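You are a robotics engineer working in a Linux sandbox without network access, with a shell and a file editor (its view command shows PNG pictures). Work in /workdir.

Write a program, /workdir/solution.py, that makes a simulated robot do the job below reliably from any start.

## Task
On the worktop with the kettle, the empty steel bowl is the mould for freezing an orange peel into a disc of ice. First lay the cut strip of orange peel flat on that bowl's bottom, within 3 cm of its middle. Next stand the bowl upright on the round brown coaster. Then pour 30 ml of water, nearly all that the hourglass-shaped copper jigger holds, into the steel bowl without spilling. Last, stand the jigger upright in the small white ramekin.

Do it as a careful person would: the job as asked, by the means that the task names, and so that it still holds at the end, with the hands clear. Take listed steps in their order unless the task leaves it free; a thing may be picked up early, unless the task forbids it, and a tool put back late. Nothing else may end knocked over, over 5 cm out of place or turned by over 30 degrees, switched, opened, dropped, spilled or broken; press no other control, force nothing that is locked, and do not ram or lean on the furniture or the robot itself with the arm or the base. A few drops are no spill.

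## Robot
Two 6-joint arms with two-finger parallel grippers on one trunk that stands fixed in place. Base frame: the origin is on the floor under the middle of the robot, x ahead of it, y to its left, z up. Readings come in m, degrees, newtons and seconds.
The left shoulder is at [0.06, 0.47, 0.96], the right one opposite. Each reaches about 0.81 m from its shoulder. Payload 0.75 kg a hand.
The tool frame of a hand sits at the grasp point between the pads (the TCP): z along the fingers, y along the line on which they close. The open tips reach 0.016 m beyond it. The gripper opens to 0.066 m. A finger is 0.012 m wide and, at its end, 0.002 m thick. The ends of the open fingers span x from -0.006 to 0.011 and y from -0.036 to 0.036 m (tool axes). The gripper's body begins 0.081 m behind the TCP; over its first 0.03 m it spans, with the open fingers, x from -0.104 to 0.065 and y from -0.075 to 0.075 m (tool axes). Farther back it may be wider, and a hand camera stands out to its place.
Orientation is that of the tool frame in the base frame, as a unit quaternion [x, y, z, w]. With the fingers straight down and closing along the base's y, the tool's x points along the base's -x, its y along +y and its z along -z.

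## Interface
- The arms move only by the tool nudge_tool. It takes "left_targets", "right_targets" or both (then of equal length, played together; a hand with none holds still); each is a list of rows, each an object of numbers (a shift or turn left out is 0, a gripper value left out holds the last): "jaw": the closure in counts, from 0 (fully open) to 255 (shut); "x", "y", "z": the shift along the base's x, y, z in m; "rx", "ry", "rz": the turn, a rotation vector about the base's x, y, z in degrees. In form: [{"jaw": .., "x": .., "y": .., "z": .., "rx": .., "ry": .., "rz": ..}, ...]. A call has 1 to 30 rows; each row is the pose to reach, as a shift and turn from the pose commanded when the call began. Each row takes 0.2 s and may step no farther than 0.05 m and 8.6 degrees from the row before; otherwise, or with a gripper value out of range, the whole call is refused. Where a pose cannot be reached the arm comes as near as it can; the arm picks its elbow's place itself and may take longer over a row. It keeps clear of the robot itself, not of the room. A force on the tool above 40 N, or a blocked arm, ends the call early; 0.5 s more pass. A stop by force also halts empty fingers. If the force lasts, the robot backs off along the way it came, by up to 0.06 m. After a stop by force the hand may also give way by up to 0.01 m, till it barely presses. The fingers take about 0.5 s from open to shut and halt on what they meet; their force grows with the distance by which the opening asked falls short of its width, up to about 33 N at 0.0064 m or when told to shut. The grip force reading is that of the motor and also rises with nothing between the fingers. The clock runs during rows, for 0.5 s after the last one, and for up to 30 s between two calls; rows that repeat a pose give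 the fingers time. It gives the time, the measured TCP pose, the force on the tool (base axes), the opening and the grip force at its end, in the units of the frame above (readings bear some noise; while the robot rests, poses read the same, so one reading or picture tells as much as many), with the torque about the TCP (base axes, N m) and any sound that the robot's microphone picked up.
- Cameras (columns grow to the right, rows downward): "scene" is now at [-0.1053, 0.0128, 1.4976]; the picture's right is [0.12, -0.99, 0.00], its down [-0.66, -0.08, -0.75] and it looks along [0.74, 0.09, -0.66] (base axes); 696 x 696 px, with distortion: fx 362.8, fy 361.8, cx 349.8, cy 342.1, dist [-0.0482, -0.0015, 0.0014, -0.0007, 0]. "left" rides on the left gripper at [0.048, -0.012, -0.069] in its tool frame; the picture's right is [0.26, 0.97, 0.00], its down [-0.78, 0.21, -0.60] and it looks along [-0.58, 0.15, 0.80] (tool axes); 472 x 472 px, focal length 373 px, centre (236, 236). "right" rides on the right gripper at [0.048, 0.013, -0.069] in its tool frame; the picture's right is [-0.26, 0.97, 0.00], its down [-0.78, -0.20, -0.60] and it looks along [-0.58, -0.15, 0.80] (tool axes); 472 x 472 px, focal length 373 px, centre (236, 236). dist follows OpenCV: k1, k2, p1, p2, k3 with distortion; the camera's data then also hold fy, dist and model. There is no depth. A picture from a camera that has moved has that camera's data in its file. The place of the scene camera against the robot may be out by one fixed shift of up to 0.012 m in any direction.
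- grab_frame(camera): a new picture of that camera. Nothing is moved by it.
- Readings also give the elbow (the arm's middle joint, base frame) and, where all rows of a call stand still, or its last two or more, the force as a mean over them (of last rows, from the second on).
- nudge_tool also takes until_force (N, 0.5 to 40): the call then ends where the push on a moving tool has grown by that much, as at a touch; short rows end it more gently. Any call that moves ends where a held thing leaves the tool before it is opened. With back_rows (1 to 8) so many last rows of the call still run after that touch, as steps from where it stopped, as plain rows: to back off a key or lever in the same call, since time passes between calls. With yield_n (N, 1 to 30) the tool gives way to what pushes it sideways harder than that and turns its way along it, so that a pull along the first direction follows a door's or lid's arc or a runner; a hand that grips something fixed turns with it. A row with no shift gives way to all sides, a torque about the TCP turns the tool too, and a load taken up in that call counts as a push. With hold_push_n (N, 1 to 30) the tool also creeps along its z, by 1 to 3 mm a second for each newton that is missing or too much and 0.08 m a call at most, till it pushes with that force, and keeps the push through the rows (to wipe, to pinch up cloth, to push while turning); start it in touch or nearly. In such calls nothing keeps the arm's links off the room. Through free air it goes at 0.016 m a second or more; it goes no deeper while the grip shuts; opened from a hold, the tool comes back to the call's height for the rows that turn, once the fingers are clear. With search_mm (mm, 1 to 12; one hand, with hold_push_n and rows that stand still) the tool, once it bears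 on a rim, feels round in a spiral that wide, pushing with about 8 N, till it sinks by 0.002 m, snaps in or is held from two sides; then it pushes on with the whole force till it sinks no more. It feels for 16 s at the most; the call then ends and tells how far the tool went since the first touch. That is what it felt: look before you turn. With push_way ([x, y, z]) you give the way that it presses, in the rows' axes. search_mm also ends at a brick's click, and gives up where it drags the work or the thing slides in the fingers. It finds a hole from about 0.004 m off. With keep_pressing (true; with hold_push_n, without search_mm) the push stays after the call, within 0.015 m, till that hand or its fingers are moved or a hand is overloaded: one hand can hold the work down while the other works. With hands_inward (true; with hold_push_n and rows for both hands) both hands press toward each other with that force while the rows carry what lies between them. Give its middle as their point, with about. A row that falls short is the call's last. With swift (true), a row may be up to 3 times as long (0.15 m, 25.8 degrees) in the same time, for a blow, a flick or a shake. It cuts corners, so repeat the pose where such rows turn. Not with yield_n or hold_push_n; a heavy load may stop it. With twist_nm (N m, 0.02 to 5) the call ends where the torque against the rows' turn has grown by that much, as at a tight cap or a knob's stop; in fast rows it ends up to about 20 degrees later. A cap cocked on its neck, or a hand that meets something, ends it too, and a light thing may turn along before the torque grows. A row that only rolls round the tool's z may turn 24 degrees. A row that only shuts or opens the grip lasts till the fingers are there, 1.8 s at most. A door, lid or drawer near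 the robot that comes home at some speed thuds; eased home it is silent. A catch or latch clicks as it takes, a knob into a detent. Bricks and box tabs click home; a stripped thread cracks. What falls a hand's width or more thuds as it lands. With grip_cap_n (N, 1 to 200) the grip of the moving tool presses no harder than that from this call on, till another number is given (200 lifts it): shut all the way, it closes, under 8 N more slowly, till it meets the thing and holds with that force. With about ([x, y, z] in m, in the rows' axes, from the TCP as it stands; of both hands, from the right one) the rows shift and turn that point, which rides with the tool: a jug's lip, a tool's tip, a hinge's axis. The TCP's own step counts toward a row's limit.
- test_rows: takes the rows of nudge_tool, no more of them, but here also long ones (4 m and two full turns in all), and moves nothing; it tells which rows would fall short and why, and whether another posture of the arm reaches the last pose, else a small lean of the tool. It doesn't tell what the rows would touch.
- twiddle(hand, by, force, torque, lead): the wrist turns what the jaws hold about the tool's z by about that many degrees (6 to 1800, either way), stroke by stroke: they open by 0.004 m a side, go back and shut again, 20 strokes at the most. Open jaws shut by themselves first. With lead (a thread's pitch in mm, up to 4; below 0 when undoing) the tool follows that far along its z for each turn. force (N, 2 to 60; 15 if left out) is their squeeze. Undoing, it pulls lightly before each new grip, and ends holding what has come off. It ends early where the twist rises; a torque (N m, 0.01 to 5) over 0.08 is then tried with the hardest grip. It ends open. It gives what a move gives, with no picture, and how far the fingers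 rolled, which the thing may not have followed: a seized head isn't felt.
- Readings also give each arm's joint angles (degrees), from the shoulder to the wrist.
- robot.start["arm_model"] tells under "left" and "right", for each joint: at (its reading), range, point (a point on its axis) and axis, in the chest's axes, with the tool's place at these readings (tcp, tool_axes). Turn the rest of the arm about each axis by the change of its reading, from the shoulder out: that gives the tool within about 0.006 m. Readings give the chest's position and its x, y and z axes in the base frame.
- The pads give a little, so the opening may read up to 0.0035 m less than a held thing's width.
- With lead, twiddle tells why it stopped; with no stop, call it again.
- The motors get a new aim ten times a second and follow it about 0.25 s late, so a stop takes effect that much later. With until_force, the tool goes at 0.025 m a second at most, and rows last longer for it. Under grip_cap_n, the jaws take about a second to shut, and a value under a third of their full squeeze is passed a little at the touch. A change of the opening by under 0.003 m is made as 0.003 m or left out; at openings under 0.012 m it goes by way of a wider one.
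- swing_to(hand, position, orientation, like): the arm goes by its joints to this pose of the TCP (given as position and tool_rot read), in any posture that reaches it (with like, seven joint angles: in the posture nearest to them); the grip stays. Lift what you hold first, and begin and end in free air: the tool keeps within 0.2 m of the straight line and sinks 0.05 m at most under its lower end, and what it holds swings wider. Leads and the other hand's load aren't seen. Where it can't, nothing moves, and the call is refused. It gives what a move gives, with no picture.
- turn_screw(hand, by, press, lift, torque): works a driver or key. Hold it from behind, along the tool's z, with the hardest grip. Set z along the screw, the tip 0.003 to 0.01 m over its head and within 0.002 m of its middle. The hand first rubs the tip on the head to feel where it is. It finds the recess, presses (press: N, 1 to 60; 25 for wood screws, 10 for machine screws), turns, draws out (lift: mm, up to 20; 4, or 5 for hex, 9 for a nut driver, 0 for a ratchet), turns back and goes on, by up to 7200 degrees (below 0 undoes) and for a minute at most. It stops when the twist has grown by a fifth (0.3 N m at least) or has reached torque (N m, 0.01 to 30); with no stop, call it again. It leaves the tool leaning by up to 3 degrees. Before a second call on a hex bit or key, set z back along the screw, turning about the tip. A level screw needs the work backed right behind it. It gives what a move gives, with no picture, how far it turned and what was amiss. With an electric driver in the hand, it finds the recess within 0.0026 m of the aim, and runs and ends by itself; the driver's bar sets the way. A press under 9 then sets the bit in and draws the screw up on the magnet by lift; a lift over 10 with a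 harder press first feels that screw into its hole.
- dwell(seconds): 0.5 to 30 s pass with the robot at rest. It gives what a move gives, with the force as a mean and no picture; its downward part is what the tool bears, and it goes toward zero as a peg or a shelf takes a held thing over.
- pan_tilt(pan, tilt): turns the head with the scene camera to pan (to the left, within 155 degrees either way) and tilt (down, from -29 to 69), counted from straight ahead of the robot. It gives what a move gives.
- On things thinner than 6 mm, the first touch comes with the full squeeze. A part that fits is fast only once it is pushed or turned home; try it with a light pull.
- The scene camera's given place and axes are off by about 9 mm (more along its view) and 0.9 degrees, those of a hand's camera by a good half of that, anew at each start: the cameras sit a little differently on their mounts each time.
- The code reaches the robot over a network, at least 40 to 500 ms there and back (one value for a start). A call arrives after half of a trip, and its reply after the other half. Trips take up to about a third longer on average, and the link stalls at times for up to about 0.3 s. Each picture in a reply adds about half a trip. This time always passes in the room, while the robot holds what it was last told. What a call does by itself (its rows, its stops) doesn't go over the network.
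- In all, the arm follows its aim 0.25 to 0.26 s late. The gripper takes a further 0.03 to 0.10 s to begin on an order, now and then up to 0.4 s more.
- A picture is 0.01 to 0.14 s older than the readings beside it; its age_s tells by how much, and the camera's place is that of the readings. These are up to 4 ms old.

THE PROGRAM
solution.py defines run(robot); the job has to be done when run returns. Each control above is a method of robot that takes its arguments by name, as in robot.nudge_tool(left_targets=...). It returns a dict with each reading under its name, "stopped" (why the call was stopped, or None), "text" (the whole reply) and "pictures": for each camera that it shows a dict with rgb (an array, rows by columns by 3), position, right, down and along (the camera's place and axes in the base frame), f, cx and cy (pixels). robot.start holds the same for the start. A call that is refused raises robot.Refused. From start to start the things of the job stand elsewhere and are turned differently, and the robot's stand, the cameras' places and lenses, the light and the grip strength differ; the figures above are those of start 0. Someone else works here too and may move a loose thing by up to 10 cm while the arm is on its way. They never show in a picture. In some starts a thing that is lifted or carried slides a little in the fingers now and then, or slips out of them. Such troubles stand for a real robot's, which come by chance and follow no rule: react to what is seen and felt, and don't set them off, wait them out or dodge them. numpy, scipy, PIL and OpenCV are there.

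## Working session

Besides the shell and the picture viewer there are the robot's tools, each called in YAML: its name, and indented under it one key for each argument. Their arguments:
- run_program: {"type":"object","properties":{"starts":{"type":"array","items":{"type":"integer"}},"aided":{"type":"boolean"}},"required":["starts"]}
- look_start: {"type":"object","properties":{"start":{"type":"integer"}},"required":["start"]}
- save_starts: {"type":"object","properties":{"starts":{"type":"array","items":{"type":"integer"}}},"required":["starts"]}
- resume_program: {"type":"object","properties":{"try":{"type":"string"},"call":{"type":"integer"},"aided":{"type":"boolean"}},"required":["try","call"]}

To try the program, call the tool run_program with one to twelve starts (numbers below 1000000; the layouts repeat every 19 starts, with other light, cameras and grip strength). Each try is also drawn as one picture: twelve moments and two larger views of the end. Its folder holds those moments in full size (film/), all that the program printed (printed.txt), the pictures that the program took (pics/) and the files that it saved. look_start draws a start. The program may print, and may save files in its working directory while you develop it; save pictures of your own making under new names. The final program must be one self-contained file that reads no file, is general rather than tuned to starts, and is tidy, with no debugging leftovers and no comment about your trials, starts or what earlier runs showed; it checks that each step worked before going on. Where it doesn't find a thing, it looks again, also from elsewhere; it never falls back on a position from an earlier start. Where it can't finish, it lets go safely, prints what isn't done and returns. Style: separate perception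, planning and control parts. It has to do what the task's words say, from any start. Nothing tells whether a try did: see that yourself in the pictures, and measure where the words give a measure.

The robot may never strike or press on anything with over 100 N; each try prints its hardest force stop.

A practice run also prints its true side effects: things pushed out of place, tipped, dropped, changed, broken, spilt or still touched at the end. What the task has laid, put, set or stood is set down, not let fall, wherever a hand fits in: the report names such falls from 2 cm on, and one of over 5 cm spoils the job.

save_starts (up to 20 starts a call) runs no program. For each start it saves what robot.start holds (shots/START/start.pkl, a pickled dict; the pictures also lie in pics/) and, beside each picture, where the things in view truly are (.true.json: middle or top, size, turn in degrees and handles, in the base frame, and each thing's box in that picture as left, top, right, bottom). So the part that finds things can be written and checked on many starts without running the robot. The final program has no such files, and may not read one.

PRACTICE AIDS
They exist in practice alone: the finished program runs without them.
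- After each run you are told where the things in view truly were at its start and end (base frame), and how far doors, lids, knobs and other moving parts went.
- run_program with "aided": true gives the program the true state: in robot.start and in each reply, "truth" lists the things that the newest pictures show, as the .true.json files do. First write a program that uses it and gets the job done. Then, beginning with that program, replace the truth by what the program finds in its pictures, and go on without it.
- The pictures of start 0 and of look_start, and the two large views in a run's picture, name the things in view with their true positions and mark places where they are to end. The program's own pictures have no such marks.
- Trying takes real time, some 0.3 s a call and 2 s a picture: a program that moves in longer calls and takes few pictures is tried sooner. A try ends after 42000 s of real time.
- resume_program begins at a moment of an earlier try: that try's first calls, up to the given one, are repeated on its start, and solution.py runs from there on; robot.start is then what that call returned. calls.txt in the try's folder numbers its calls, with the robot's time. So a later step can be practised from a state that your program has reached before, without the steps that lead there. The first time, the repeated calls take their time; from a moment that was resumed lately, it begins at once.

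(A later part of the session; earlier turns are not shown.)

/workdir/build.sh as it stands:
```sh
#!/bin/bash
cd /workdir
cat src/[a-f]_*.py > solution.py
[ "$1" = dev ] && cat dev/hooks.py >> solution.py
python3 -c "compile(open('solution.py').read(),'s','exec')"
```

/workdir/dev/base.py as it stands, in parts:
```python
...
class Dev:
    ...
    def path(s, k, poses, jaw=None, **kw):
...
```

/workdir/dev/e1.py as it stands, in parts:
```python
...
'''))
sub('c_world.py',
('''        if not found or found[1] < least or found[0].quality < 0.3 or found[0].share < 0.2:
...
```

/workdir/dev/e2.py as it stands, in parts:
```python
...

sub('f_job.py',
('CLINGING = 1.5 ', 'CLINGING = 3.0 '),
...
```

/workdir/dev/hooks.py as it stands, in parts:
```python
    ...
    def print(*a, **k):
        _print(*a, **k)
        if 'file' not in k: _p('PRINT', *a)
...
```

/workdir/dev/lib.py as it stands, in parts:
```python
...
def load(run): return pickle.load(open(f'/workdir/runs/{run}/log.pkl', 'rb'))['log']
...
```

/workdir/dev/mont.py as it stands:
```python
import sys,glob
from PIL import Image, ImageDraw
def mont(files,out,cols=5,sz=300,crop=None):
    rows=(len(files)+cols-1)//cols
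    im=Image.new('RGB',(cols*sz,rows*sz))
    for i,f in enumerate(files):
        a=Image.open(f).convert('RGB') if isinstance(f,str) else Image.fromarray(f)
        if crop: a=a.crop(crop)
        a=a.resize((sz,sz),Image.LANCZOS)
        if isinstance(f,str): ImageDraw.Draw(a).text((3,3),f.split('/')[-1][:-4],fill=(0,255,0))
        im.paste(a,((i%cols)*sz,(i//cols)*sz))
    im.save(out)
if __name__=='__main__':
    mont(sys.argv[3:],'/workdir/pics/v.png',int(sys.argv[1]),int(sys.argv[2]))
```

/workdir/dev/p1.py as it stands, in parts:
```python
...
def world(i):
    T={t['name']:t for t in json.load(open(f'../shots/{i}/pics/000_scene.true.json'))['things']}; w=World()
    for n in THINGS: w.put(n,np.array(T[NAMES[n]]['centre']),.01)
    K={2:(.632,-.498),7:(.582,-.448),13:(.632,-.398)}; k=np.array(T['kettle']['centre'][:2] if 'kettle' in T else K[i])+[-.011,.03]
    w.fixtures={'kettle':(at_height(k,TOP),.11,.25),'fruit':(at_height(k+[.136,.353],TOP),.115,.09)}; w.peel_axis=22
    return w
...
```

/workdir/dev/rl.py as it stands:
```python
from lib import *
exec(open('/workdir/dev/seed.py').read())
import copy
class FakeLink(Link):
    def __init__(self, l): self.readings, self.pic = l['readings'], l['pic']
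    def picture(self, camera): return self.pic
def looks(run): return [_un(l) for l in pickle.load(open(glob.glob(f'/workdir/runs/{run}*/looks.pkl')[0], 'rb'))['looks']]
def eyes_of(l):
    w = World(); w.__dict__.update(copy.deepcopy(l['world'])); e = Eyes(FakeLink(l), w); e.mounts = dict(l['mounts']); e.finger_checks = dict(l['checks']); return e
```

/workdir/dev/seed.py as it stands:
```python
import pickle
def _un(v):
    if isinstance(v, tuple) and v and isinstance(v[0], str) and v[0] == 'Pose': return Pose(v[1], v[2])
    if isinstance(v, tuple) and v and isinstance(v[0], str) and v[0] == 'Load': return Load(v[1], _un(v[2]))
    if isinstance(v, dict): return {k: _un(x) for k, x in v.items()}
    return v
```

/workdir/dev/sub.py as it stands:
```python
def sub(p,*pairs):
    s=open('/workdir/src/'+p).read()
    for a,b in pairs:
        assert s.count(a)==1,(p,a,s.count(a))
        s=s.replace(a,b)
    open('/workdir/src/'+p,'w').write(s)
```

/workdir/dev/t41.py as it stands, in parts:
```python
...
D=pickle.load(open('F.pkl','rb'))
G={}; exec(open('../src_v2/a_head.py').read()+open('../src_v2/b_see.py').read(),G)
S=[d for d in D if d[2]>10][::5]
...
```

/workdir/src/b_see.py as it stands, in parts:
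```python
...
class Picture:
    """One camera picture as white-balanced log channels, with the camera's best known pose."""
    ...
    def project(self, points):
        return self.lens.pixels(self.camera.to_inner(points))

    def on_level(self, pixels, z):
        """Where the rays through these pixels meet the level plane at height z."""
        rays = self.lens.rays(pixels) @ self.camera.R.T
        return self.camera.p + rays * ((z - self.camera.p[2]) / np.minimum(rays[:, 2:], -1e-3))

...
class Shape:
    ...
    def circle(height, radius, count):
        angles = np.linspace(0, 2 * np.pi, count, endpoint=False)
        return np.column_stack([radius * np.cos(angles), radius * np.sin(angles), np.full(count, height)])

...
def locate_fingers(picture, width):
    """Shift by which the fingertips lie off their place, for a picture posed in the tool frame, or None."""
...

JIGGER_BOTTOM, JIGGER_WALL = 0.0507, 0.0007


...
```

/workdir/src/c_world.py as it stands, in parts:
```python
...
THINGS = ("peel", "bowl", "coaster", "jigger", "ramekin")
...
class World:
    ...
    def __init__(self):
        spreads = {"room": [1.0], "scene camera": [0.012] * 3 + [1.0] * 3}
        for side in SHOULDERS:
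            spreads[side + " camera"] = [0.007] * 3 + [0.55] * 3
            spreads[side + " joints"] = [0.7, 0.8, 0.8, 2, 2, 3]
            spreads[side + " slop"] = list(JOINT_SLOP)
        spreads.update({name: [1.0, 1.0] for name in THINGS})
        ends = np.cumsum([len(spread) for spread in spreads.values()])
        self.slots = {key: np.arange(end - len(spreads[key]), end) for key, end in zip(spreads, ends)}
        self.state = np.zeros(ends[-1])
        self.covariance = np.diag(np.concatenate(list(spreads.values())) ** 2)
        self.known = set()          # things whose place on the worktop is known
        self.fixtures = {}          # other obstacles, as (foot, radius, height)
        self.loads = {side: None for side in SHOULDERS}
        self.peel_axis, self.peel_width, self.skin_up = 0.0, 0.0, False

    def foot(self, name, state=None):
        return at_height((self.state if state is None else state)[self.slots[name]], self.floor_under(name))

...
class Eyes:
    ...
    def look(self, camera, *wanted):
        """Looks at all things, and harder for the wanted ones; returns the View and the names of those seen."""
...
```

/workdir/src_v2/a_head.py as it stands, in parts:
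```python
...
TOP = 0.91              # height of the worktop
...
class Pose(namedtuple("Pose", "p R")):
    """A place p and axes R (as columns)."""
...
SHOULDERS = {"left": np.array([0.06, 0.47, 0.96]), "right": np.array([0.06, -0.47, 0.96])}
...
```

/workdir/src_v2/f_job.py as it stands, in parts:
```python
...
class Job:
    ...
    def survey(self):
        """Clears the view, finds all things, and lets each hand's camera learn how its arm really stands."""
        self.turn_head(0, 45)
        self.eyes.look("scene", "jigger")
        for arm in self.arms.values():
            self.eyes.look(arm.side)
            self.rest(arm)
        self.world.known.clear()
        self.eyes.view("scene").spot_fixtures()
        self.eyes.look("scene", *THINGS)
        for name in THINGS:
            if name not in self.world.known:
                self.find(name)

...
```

```bash
cd /workdir && ./build.sh && cd dev && cat lib.py && cat hooks.py && cat x12.py && cat > t43.py <<'E'
from rl import *
import sys, collections
np.set_printoptions(suppress=True,linewidth=200)
D=pickle.load(open('F.pkl','rb')); R=collections.defaultdict(list); t=time.time()
for run,side,call,p,m,w in D:
    pic=Picture(p); pic.camera=Pose(*m); P=locate_fingers(pic,w)
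    if P is None: print('none',run,side,call); continue
    R[run,side].append(P@m[1]*1000)
print(time.time()-t, len(D))
for side in SHOULDERS:
    M=np.array([np.mean(v,0) for k,v in R.items() if k[1]==side]); print(side,'mean',M.mean(0).round(2),'sd',M.std(0).round(2),'within',np.sqrt(np.mean([np.var(v,0) for k,v in R.items() if k[1]==side and len(v)>2],0)).round(2))
for k,v in R.items():
    if (np.ptp(v,axis=0)>[1,1,2]).any(): print(k,np.round(v,1))
E
python3 t43.py
```

```text
import sys, os, pickle, glob, json, time
for _f in sorted(glob.glob('/workdir/src/[a-f]_*.py')): exec(compile(open(_f).read(), _f, 'exec'))
from mont import mont
NAMES = {'bowl': 'steel cube bowl', 'coaster': 'coaster', 'ramekin': 'ramekin', 'jigger': 'tall copper jigger', 'peel': 'orange peel'}
def load(run): return pickle.load(open(f'/workdir/runs/{run}/log.pkl', 'rb'))['log']
def read_pose(r, k): return Pose(np.array(r[k + '_position']), Rotation.from_quat(r[k + '_tool_rot']).as_matrix())
def draw(im, pic, shape, pose, col=(0, 255, 0), z=1):
    pts, _ = shape.outline(pose.to_inner(pic.camera.p), 0.1 * shape.radius)
    for u in pic.project(pose.to_outer(pts)):
        if np.abs(u).max() < 5000: cv2.circle(im, tuple((((u + .5) * z - .5) * 16).astype(int)), 14, col, -1, cv2.LINE_AA, 4)


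# ---------------- development hooks ----------------
import pickle, copy, time as _time, traceback
_N = {'bowl': 'steel cube bowl', 'coaster': 'coaster', 'ramekin': 'ramekin', 'jigger': 'tall copper jigger', 'peel': 'orange peel'}
_S = dict(truth={}, calls=0, looks=[], moves=[], job=None)
_LOG = open('dev.txt', 'w')
def _p(*a):
    print('[%d %.0fs]' % (_S['calls'], _S['job'].link.readings['time']), *a, file=_LOG); _LOG.flush()
def _mm(v): return '(' + ' '.join('%.0f' % x for x in np.asarray(v) * 1000) + ')'
def _f1(v): return '(' + ' '.join('%.1f' % x for x in v) + ')'
_call = Link.call
def _call2(self, control, **kw):
    _S['calls'] += 1
    r = _call(self, control, **kw)
    for t in r.get('truth', []): _S['truth'][t['name']] = dict(t, at=_S['calls'])
    if r.get('stopped') or any('reach' in k or 'sound' in k or 'heard' in k for k in r): _p('!!!', r['text'][:300].replace('\n', ' | '))
    if control == 'grab_frame': _S['pic'] = r['pictures'][kw['camera']]
    if control == 'nudge_tool':
        a = _S['job'].arms['left' if 'left_targets' in kw else 'right']
        _S['moves'].append((_S['calls'], a.side, a.aim.copy(), a.lead.copy(), joints_for(a.side, self.pose(a.side)), r[a.side + '_ft_force'], r[a.side + '_width']))
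    return r
Link.call = _call2
_find = find_shape
def find_shape(picture, shape, feet, reach, lifts=(0.0,)):
    r = _find(picture, shape, feet, reach, lifts)
    _S.setdefault('finds', []).append('%s%s%s' % ([k for k in SHAPES if SHAPES[k] is shape][0][0], 'W' if reach > 0.06 else '', ':%.2f/%.2f/%.2f' % (r[1], r[0].quality, r[0].share) if r else ':-'))
    return r
_put = World.put
def _put2(self, name, place, spread):
    _p('   put', name, np.round(place, 3), 'was', self.foot(name).round(3) if name in self.known else None); _put(self, name, place, spread)
World.put = _put2
_look = Eyes.look
def _look2(self, camera, *wanted):
    _S['finds'] = []; w = self.world
    pre = dict(world=copy.deepcopy(w.__dict__), mounts=dict(self.mounts), checks=dict(self.finger_checks), readings={k: v for k, v in self.link.readings.items() if k not in ('pictures', 'text')})
    before = {s: tool_pose(s, self.true_joints(s)) for s in SHOULDERS}
    v, seen = _look(self, camera, *wanted)
    _S['looks'].append(dict(pre, call=_S['calls'], camera=camera, wanted=wanted, pic=_S['pic'], truth=dict(_S['truth'])))
    s = ' '.join(n[0] + _mm((w.foot(n) - _S['truth'][_N[n]]['centre'])[:2]) if _N[n] in _S['truth'] else n[0] for n in THINGS if n in seen)
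    if camera != 'scene':
        now = tool_pose(camera, self.true_joints(camera))
        s += ' | d' + _mm(now.p - before[camera].p) + _f1(rotvec(now.R @ before[camera].R.T)) + ' je' + _f1(w.joint_errors(camera))
    for side, load in w.loads.items():
        if load:
            P = tool_pose(side, self.true_joints(side)) @ load.pose; t = _S['truth'].get(_N[load.name])
            mid = P.to_outer(UP * (SHAPES[load.name].height / 2 if load.name != 'peel' else 0.004))
            s += ' | held tilt %.1f' % angle_between(P.R[:, 2], UP) + (' true %s err %s' % (t.get('tilt'), _mm(mid - t['centre'])) if t and t['at'] == _S['calls'] else '')
    _p('look', camera, wanted, s, '|', ' '.join(_S['finds']))
    return v, seen
Eyes.look = _look2
def _wrap(cls, name, after=None):
    f = getattr(cls, name)
    def g(self, *a, **k):
        if after is None: _p('>>', name)
        r = f(self, *a, **k)
        if after: after(self, r, *a, **k)
        return r
    setattr(cls, name, g)
for _n in ('survey', 'lay_peel', 'pick_peel', 'stand_bowl', 'pick_bowl', 'pour_water', 'pick_jigger', 'stand_jigger', 'recover', 'put_back', 'find', 'let_go'): _wrap(Job, _n)
_wrap(Arm, 'glide', lambda s, r, goal, *a, **k: _p('   glide', s.side, goal.p.round(3), 'err', _mm(s.pose.p - goal.p), '%.1f' % s.pose.apart(goal)[1]))
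_wrap(Arm, 'travel', lambda s, r, goal, *a, **k: _p('   travel', s.side, goal.p.round(3), 'err', _mm(s.pose.p - goal.p), 'q', s.joints.round()))
_wrap(Arm, 'lower', lambda s, r, goal, *a, **k: _p('   lower', r, 'err', _mm(s.pose.p - goal.p)))
_wrap(Arm, 'set_jaws', lambda s, r, *a, **k: _p('   jaws', a, s.width, s.link.readings[s.side + '_gripper_force']))
_wrap(Job, 'measure_water', lambda s, r, *a: (_p('WATER', r), print('water', r)))
_wh = water_height
def water_height(*a):
    r = _wh(*a); _p('   water height', r); return r
_print = print
def run(robot):
    job = _S['job'] = Job(robot)
    global print
    def print(*a, **k):
        _print(*a, **k)
        if 'file' not in k: _p('PRINT', *a)
    try: job.run()
    except Exception: _print(traceback.format_exc()[-1500:])
    _print('calls', _S['calls'], 'time', job.link.readings['time'], 'water', job.water)
    pickle.dump(dict(looks=[{k: _plain(v) for k, v in l.items()} for l in _S['looks']], moves=_S['moves']), open('looks.pkl', 'wb'))
def _plain(v):
    if isinstance(v, Pose): return ('Pose', v.p, v.R)
    if isinstance(v, Load): return ('Load', v.name, _plain(v.pose))
    if isinstance(v, dict): return {k: _plain(x) for k, x in v.items()}
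    return v

_pw, _sj = Job.pour_water, Job.stand_jigger
_shots = []
_wrap(Arm, 'sweep', lambda s, r, poses, *a, **k: _p('   sweep', s.side, poses[-1].p.round(3), 'err', _mm(s.pose.p - poses[-1].p), s.link.readings[s.side + '_ft_force']))
_wrap(Arm, 'dash', lambda s, r, goal, *a, **k: _p('   dash', s.side, goal.p.round(3), 'err', _mm(s.pose.p - goal.p)))
_tt = Job.tilt_through
def _tt2(job, arm, stations, pace, stride):
    t = job.link.readings['time']; r = _tt(job, arm, stations, pace, stride)
    _p('tilt_through', pace, 'took %.1f' % (job.link.readings['time'] - t), 'tilt %.1f' % arm.load_tilt)
    if pace == POUR_PACE:
        _S['t0'] = job.link.readings['time']; b = job.world.foot('bowl')
        lips = [s.to_outer(Shape.circle(JIGGER.height, JIGGER.radius, 36)) for s in stations]
        _p('LIPS', ' '.join(_mm(l[l[:, 2].argmin()] - b) for l in lips), 'heading %.0f' % heading(stations[-1].R[:, 2]), 'peel', _mm(job.world.foot('peel') - b), job.world.peel_axis)
    return r
Job.tilt_through = _tt2
def _sj2(job):
    _sj(job); _print('ending took %.1f' % (job.link.readings['time'] - _S['t0']))
Job.stand_jigger = _sj2
_wrap(Job, 'roll_peel'); _wrap(Job, 'turn_peel')
_wrap(Planner, 'peel_pick_aslant', lambda s, r, *a: r and _p('   aslant cost %.1f pointed end %s lean %.0f' % (r.cost, 'up' if r.poses[1].R[:, 2] @ level(s.world.peel_axis) < 0 else 'down', angle_between(r.poses[1].R[:, 2], -UP))))
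none 046_start576 right 6
none 046_start579 right 6
none 047_start609 right 6
none 047_start617 right 6
none 048_start618 right 6
92.20101237297058 328
left mean [-0.15 -0.5   0.04] sd [3.05 2.96 6.66] within [0.03 0.06 0.07]
right mean [ 0.75 -0.21 -0.25] sd [3.38 3.16 5.25] within [0.1  0.11 0.08]
```

```bash
cd /workdir && ls runs/048_start627 runs/048_start627/pics | head -60; cat runs/048_start627/calls.txt | head -40
```

```text
runs/048_start627:
calls.txt
dev.txt
film
film.png
looks.pkl
pics
printed.txt
solution.py

runs/048_start627/pics:
000_left.json
000_left.png
000_right.json
000_right.png
000_scene.json
000_scene.png
002_scene.json
002_scene.png
003_left.json
003_left.png
006_right.json
006_right.png
009_scene.json
009_scene.png
010_scene.json
010_scene.png
014_left.json
014_left.png
018_left.json
018_left.png
026_scene.json
026_scene.png
027_left.json
027_left.png
029_left.json
029_left.png
042_left.json
042_left.png
045_left.json
045_left.png
051_scene.json
051_scene.png
052_left.json
052_left.png
075_left.json
075_left.png
076_scene.json
076_scene.png
081_scene.json
081_scene.png
086_left.json
086_left.png
089_scene.json
089_scene.png
092_left.json
092_left.png
095_scene.json
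095_scene.png
100_left.json
1 1.1 s pan_tilt
2 1.2 s grab_frame
3 1.9 s grab_frame
4 4.0 s nudge_tool
5 5.9 s nudge_tool
6 6.0 s grab_frame
7 7.4 s nudge_tool
8 7.5 s grab_frame
9 7.8 s grab_frame
10 11.9 s nudge_tool
11 14.5 s nudge_tool
12 14.6 s grab_frame
13 16.2 s nudge_tool
14 18.6 s nudge_tool
15 19.4 s nudge_tool
16 19.5 s grab_frame
17 21.1 s nudge_tool
18 23.5 s nudge_tool
19 25.9 s nudge_tool
20 28.1 s nudge_tool
21 29.1 s nudge_tool
22 29.2 s grab_frame
23 29.5 s grab_frame
24 31.1 s nudge_tool
25 31.2 s grab_frame
26 33.0 s nudge_tool
27 34.0 s nudge_tool
28 34.8 s nudge_tool
29 35.6 s nudge_tool
30 36.4 s nudge_tool
31 37.2 s nudge_tool
32 38.0 s nudge_tool
33 38.8 s nudge_tool
34 39.6 s nudge_tool
35 43.4 s nudge_tool
36 43.6 s grab_frame
37 45.6 s nudge_tool
38 46.6 s nudge_tool
39 46.7 s grab_frame
40 47.8 s nudge_tool
```

```bash
cd /workdir/dev && cat mont.py && cat > t44.py <<'E'
from rl import *
import sys
S={}
for d in sorted(glob.glob('/workdir/runs/04[678]_start*')):
    run=os.path.basename(d)
    try: L=looks(run)
    except Exception as e: print(run,e); continue
    l=[l for l in L if l['camera']=='scene' and len(l['wanted'])==5][0]
    S[run]=l
import copy
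def plain(v):
    if isinstance(v, Pose): return ('Pose', v.p, v.R)
    if isinstance(v, Load): return ('Load', v.name, plain(v.pose))
    if isinstance(v, dict): return {k: plain(x) for k, x in v.items()}
    return v
pickle.dump({k:plain(v) for k,v in S.items()},open('S.pkl','wb'))
print(len(S), sorted(set(int(k.split('start')[1])%19 for k in S)))
ims=[S[k]['pic']['rgb'] for k in ('048_start627','048_start620','048_start623','048_start630')]
im=np.vstack([np.hstack(ims[:2]),np.hstack(ims[2:])])
cv2.imwrite('../pics/v.png',im[...,::-1])
E
python3 t44.py
```

```text
import sys,glob
from PIL import Image, ImageDraw
def mont(files,out,cols=5,sz=300,crop=None):
    rows=(len(files)+cols-1)//cols
    im=Image.new('RGB',(cols*sz,rows*sz))
    for i,f in enumerate(files):
        a=Image.open(f).convert('RGB') if isinstance(f,str) else Image.fromarray(f)
        if crop: a=a.crop(crop)
        a=a.resize((sz,sz),Image.LANCZOS)
        if isinstance(f,str): ImageDraw.Draw(a).text((3,3),f.split('/')[-1][:-4],fill=(0,255,0))
        im.paste(a,((i%cols)*sz,(i//cols)*sz))
    im.save(out)
if __name__=='__main__':
    mont(sys.argv[3:],'/workdir/pics/v.png',int(sys.argv[1]),int(sys.argv[2]))
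36 [0, 1, 2, 3, 4, 5, 6, 7, 8, 9, 10, 11, 12, 13, 14, 15, 16, 17, 18]
```

View /workdir/pics/v.png

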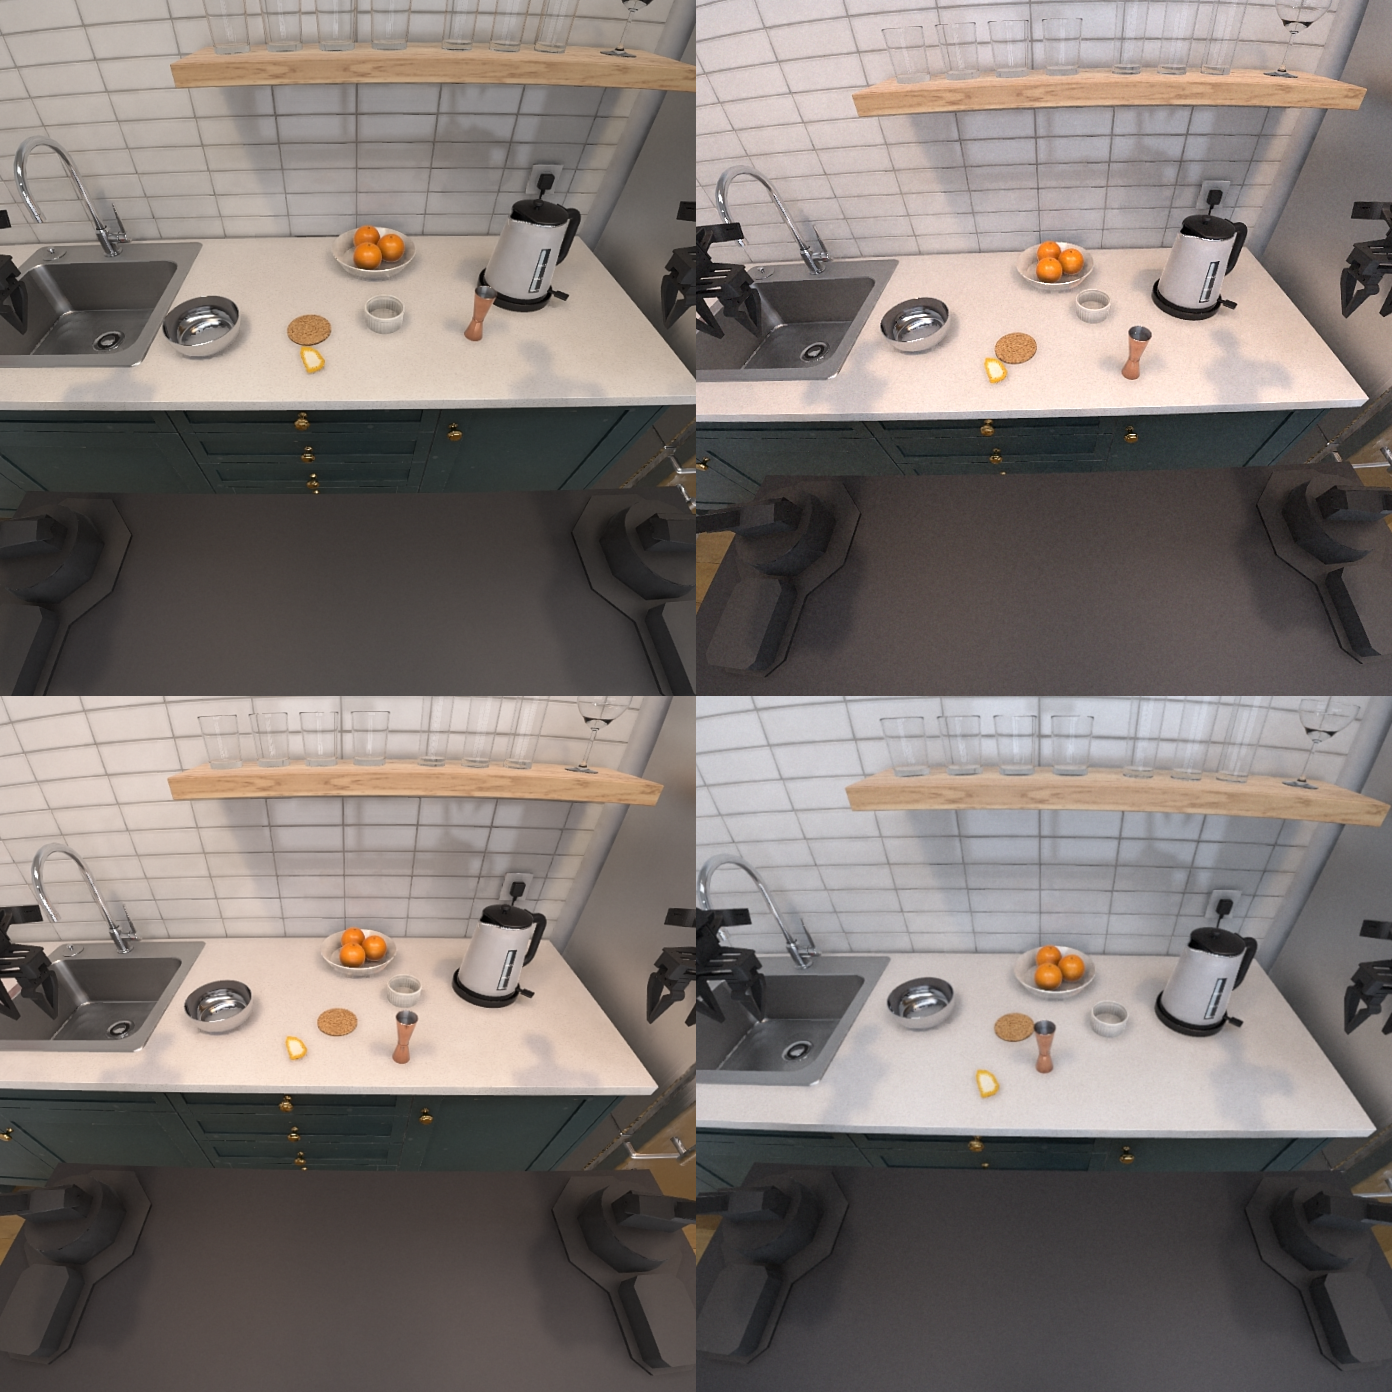

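```bash
cd /workdir/dev && cat > e6.py <<'E'
from sub import sub
sub('b_see.py', ('''JIGGER_BOTTOM, JIGGER_WALL = 0.0507, 0.0007
''', '''def dark_borders(picture, z):
    """Points of the level z that border on large dark areas."""
    dark = np.uint8((picture.channels[..., 0] < -0.65) & (picture.hidden == 0))
    dark = cv2.morphologyEx(dark, cv2.MORPH_OPEN, np.ones((15, 15), np.uint8))
    pixels = np.argwhere(dark > cv2.erode(dark, None))[::4, ::-1]
    return picture.on_level(pixels, z) if len(pixels) else np.zeros((0, 3))


JIGGER_BOTTOM, JIGGER_WALL = 0.0507, 0.0007
'''))
sub('c_world.py', ('''        self.fixtures = {}          # other obstacles, as (foot, radius, height)
''', '''        self.fixtures = {}          # other obstacles, as (foot, radius, height)
        self.brinks = np.zeros((0, 3))      # points at which the worktop ends: its front edge and the sink
'''))
sub('f_job.py', ('''        self.eyes.look("scene", *THINGS)
''', '''        self.world.brinks = dark_borders(self.eyes.look("scene", *THINGS)[0].picture, TOP)
'''))
E
python3 e6.py && cat > t45.py <<'E'
from rl import *
S={k:_un(v) for k,v in pickle.load(open('S.pkl','rb')).items()}
W={}; ims=[]
for k,l in S.items():
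    e=eyes_of(l); v,seen=e.look('scene',*THINGS); w=e.world; w.brinks=dark_borders(v.picture,TOP)
    b=w.brinks; p=w.foot('peel')
    fr=b[(np.abs(b[:,1]-0.1)<0.15)&(b[:,0]<0.42)][:,0].max(); sk=b[(b[:,0]>0.42)&(b[:,0]<0.7)&(b[:,1]>0.0)][:,1].min()
    print(k,int(k.split('start')[1])%19,len(seen),len(b),'front %.3f sink %.3f'%(fr,sk),p.round(3),'axis',w.peel_axis, 'bowl', w.foot('bowl').round(3))
    W[k]=w.__dict__
    im=v.picture.rgb.copy()
    for u in v.picture.project(b): cv2.circle(im,tuple(u.astype(int)),2,(255,0,0),-1)
    ims.append(im[150:500,0:600])
pickle.dump(W,open('W.pkl','wb'))
cv2.imwrite('../pics/v.png',cv2.resize(np.vstack([np.hstack(ims[i:i+4]) for i in range(0,24,4)]),None,fx=.55,fy=.55,interpolation=cv2.INTER_AREA)[...,::-1])
E
python3 t45.py
```

```text
Traceback (most recent call last):
  File "/workdir/dev/t45.py", line 2, in <module>
    S={k:_un(v) for k,v in pickle.load(open('S.pkl','rb')).items()}
         ^^^
NameError: name '_un' is not defined. Did you mean: 'run'?
```

View /workdir/pics/v.png

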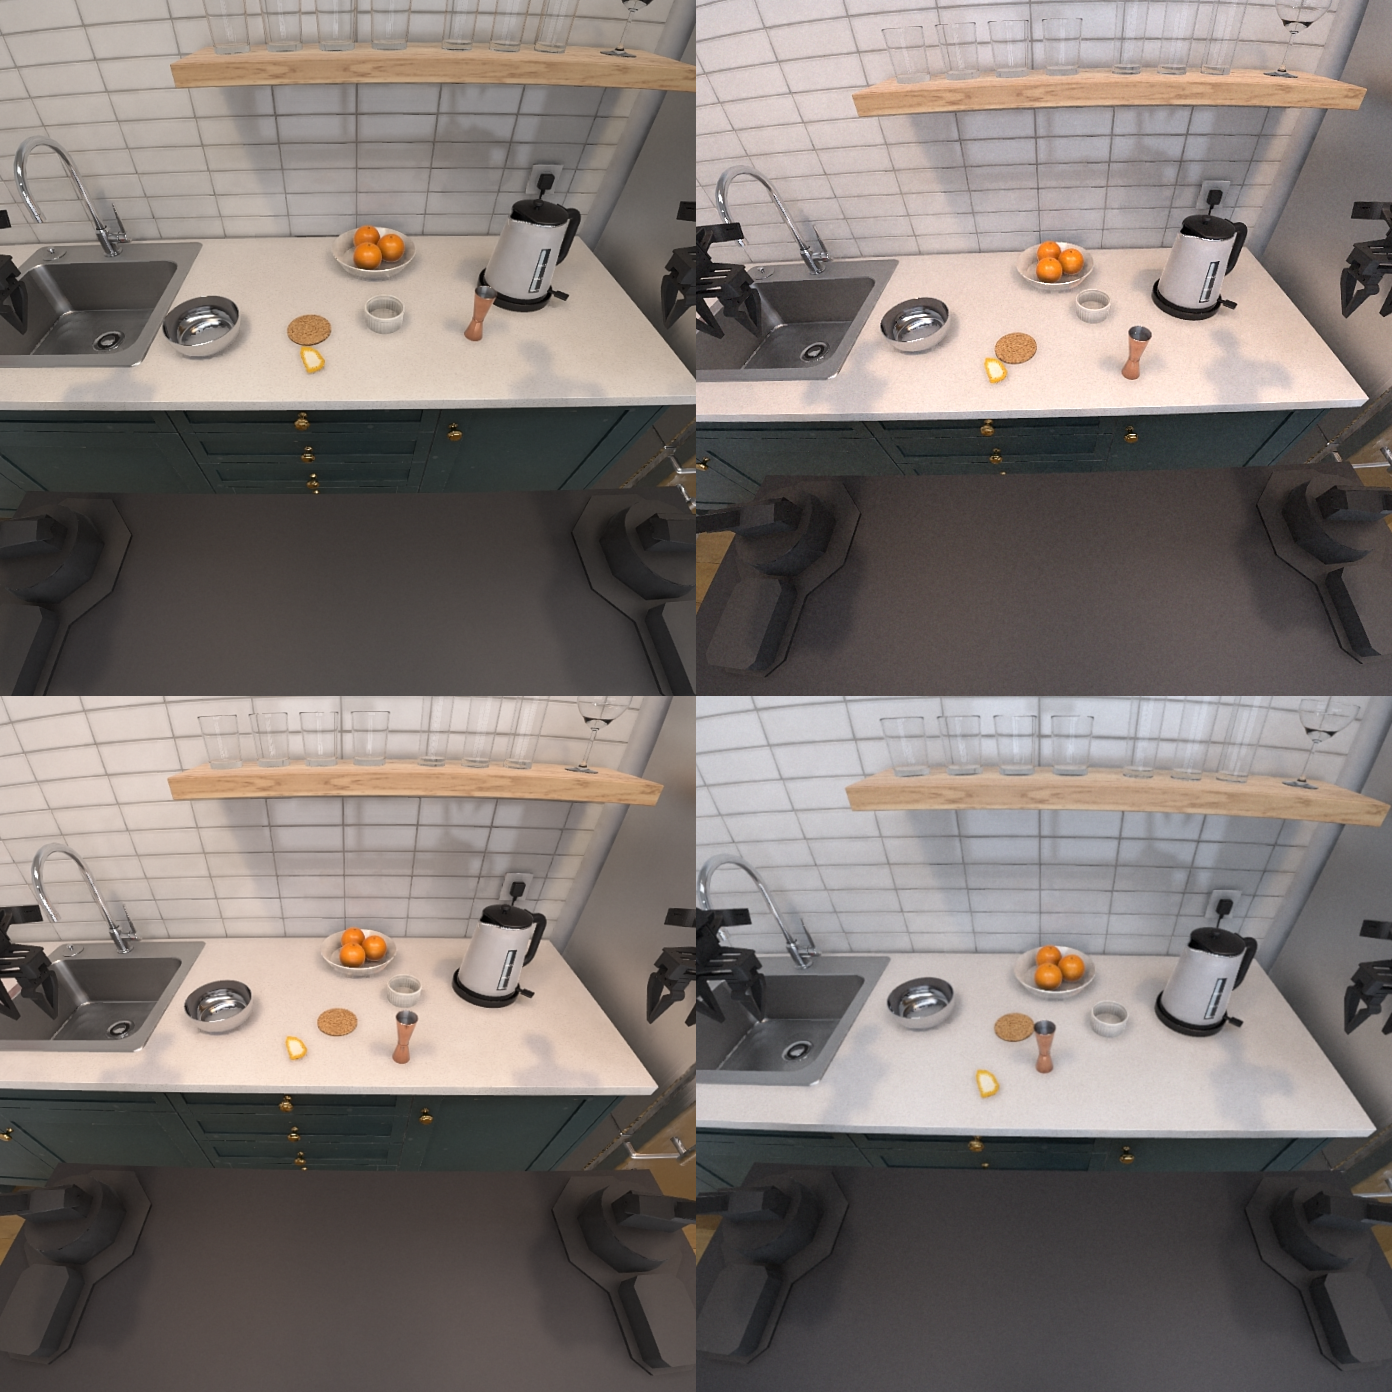

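```bash
cd /workdir/dev && sed -i 's/^from rl import \*/from rl import *\nfrom rl import _un/' t45.py && python3 t45.py
```

```text
046_start570 0 5 665 front 0.311 sink 0.494 [0.438 0.086 0.91 ] axis 24.0 bowl [0.513 0.329 0.91 ]
046_start572 2 5 610 front 0.263 sink 0.432 [0.386 0.027 0.91 ] axis 22.0 bowl [0.661 0.178 0.91 ]
046_start573 3 5 692 front 0.202 sink 0.535 [0.323 0.126 0.91 ] axis 22.0 bowl [0.554 0.318 0.91 ]
046_start576 6 5 635 front 0.314 sink 0.536 [0.442 0.127 0.91 ] axis 22.0 bowl [0.446 0.283 0.91 ]
046_start577 7 5 595 front 0.213 sink 0.487 [0.335 0.077 0.91 ] axis 22.0 bowl [0.361 0.212 0.91 ]
046_start579 9 5 546 front 0.223 sink 0.595 [0.346 0.187 0.91 ] axis 22.0 bowl [0.582 0.308 0.91 ]
046_start582 12 5 578 front 0.275 sink 0.536 [0.4   0.128 0.91 ] axis 22.0 bowl [0.529 0.331 0.91 ]
046_start583 13 5 527 front 0.273 sink 0.537 [0.398 0.129 0.91 ] axis 24.0 bowl [0.501 0.301 0.91 ]
046_start584 14 5 633 front 0.269 sink 0.485 [0.392 0.078 0.91 ] axis 22.0 bowl [0.432 0.245 0.91 ]
046_start586 16 5 598 front 0.210 sink 0.525 [0.332 0.117 0.91 ] axis 22.0 bowl [0.399 0.254 0.91 ]
046_start587 17 5 586 front 0.222 sink 0.490 [0.344 0.082 0.91 ] axis 22.0 bowl [0.402 0.323 0.91 ]
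046_start588 18 5 613 front 0.269 sink 0.543 [0.393 0.134 0.91 ] axis 22.0 bowl [0.411 0.338 0.91 ]
047_start608 0 5 679 front 0.330 sink 0.489 [0.458 0.083 0.91 ] axis 22.0 bowl [0.532 0.326 0.91 ]
047_start609 1 5 595 front 0.255 sink 0.595 [0.379 0.186 0.91 ] axis 22.0 bowl [0.558 0.374 0.91 ]
047_start610 2 5 619 front 0.261 sink 0.434 [0.386 0.025 0.91 ] axis 20.0 bowl [0.661 0.179 0.91 ]
047_start611 3 5 564 front 0.204 sink 0.542 [0.325 0.133 0.91 ] axis 24.0 bowl [0.555 0.325 0.91 ]
047_start612 4 5 574 front 0.207 sink 0.527 [0.328 0.121 0.91 ] axis 22.0 bowl [0.47  0.365 0.91 ]
047_start613 5 5 589 front 0.218 sink 0.534 [0.34  0.126 0.91 ] axis 22.0 bowl [0.532 0.352 0.91 ]
047_start614 6 5 611 front 0.321 sink 0.533 [0.448 0.123 0.91 ] axis 22.0 bowl [0.452 0.28  0.91 ]
047_start615 7 5 646 front 0.218 sink 0.487 [0.34  0.076 0.91 ] axis 24.0 bowl [0.365 0.21  0.91 ]
047_start616 8 5 606 front 0.231 sink 0.534 [0.352 0.128 0.91 ] axis 22.0 bowl [0.562 0.374 0.91 ]
047_start617 9 5 612 front 0.218 sink 0.597 [0.339 0.187 0.91 ] axis 22.0 bowl [0.575 0.309 0.91 ]
047_start622 14 5 673 front 0.253 sink 0.489 [0.377 0.079 0.91 ] axis 22.0 bowl [0.418 0.248 0.91 ]
047_start624 16 5 613 front 0.227 sink 0.543 [0.349 0.136 0.91 ] axis 22.0 bowl [0.417 0.273 0.91 ]
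048_start618 10 5 614 front 0.311 sink 0.593 [0.437 0.185 0.91 ] axis 22.0 bowl [0.583 0.383 0.91 ]
048_start619 11 5 556 front 0.271 sink 0.536 [0.395 0.129 0.91 ] axis 22.0 bowl [0.578 0.32  0.91 ]
048_start620 12 5 569 front 0.258 sink 0.533 [0.382 0.125 0.91 ] axis 22.0 bowl [0.51  0.328 0.91 ]
048_start621 13 5 610 front 0.257 sink 0.537 [0.383 0.128 0.91 ] axis 22.0 bowl [0.486 0.3   0.91 ]
048_start623 15 5 636 front 0.313 sink 0.548 [0.44  0.138 0.91 ] axis 22.0 bowl [0.557 0.341 0.91 ]
048_start625 17 5 665 front 0.221 sink 0.484 [0.342 0.078 0.91 ] axis 22.0 bowl [0.401 0.318 0.91 ]
048_start626 18 5 624 front 0.265 sink 0.534 [0.391 0.125 0.91 ] axis 24.0 bowl [0.409 0.329 0.91 ]
048_start627 0 5 651 front 0.313 sink 0.493 [0.44  0.086 0.91 ] axis 22.0 bowl [0.515 0.328 0.91 ]
048_start629 2 5 626 front 0.264 sink 0.429 [0.389 0.023 0.91 ] axis 22.0 bowl [0.663 0.176 0.91 ]
048_start630 3 5 577 front 0.226 sink 0.535 [0.349 0.125 0.91 ] axis 22.0 bowl [0.581 0.317 0.91 ]
048_start631 4 5 608 front 0.211 sink 0.536 [0.332 0.127 0.91 ] axis 22.0 bowl [0.475 0.372 0.91 ]
048_start634 7 5 579 front 0.228 sink 0.496 [0.35  0.087 0.91 ] axis 22.0 bowl [0.375 0.22  0.91 ]
```

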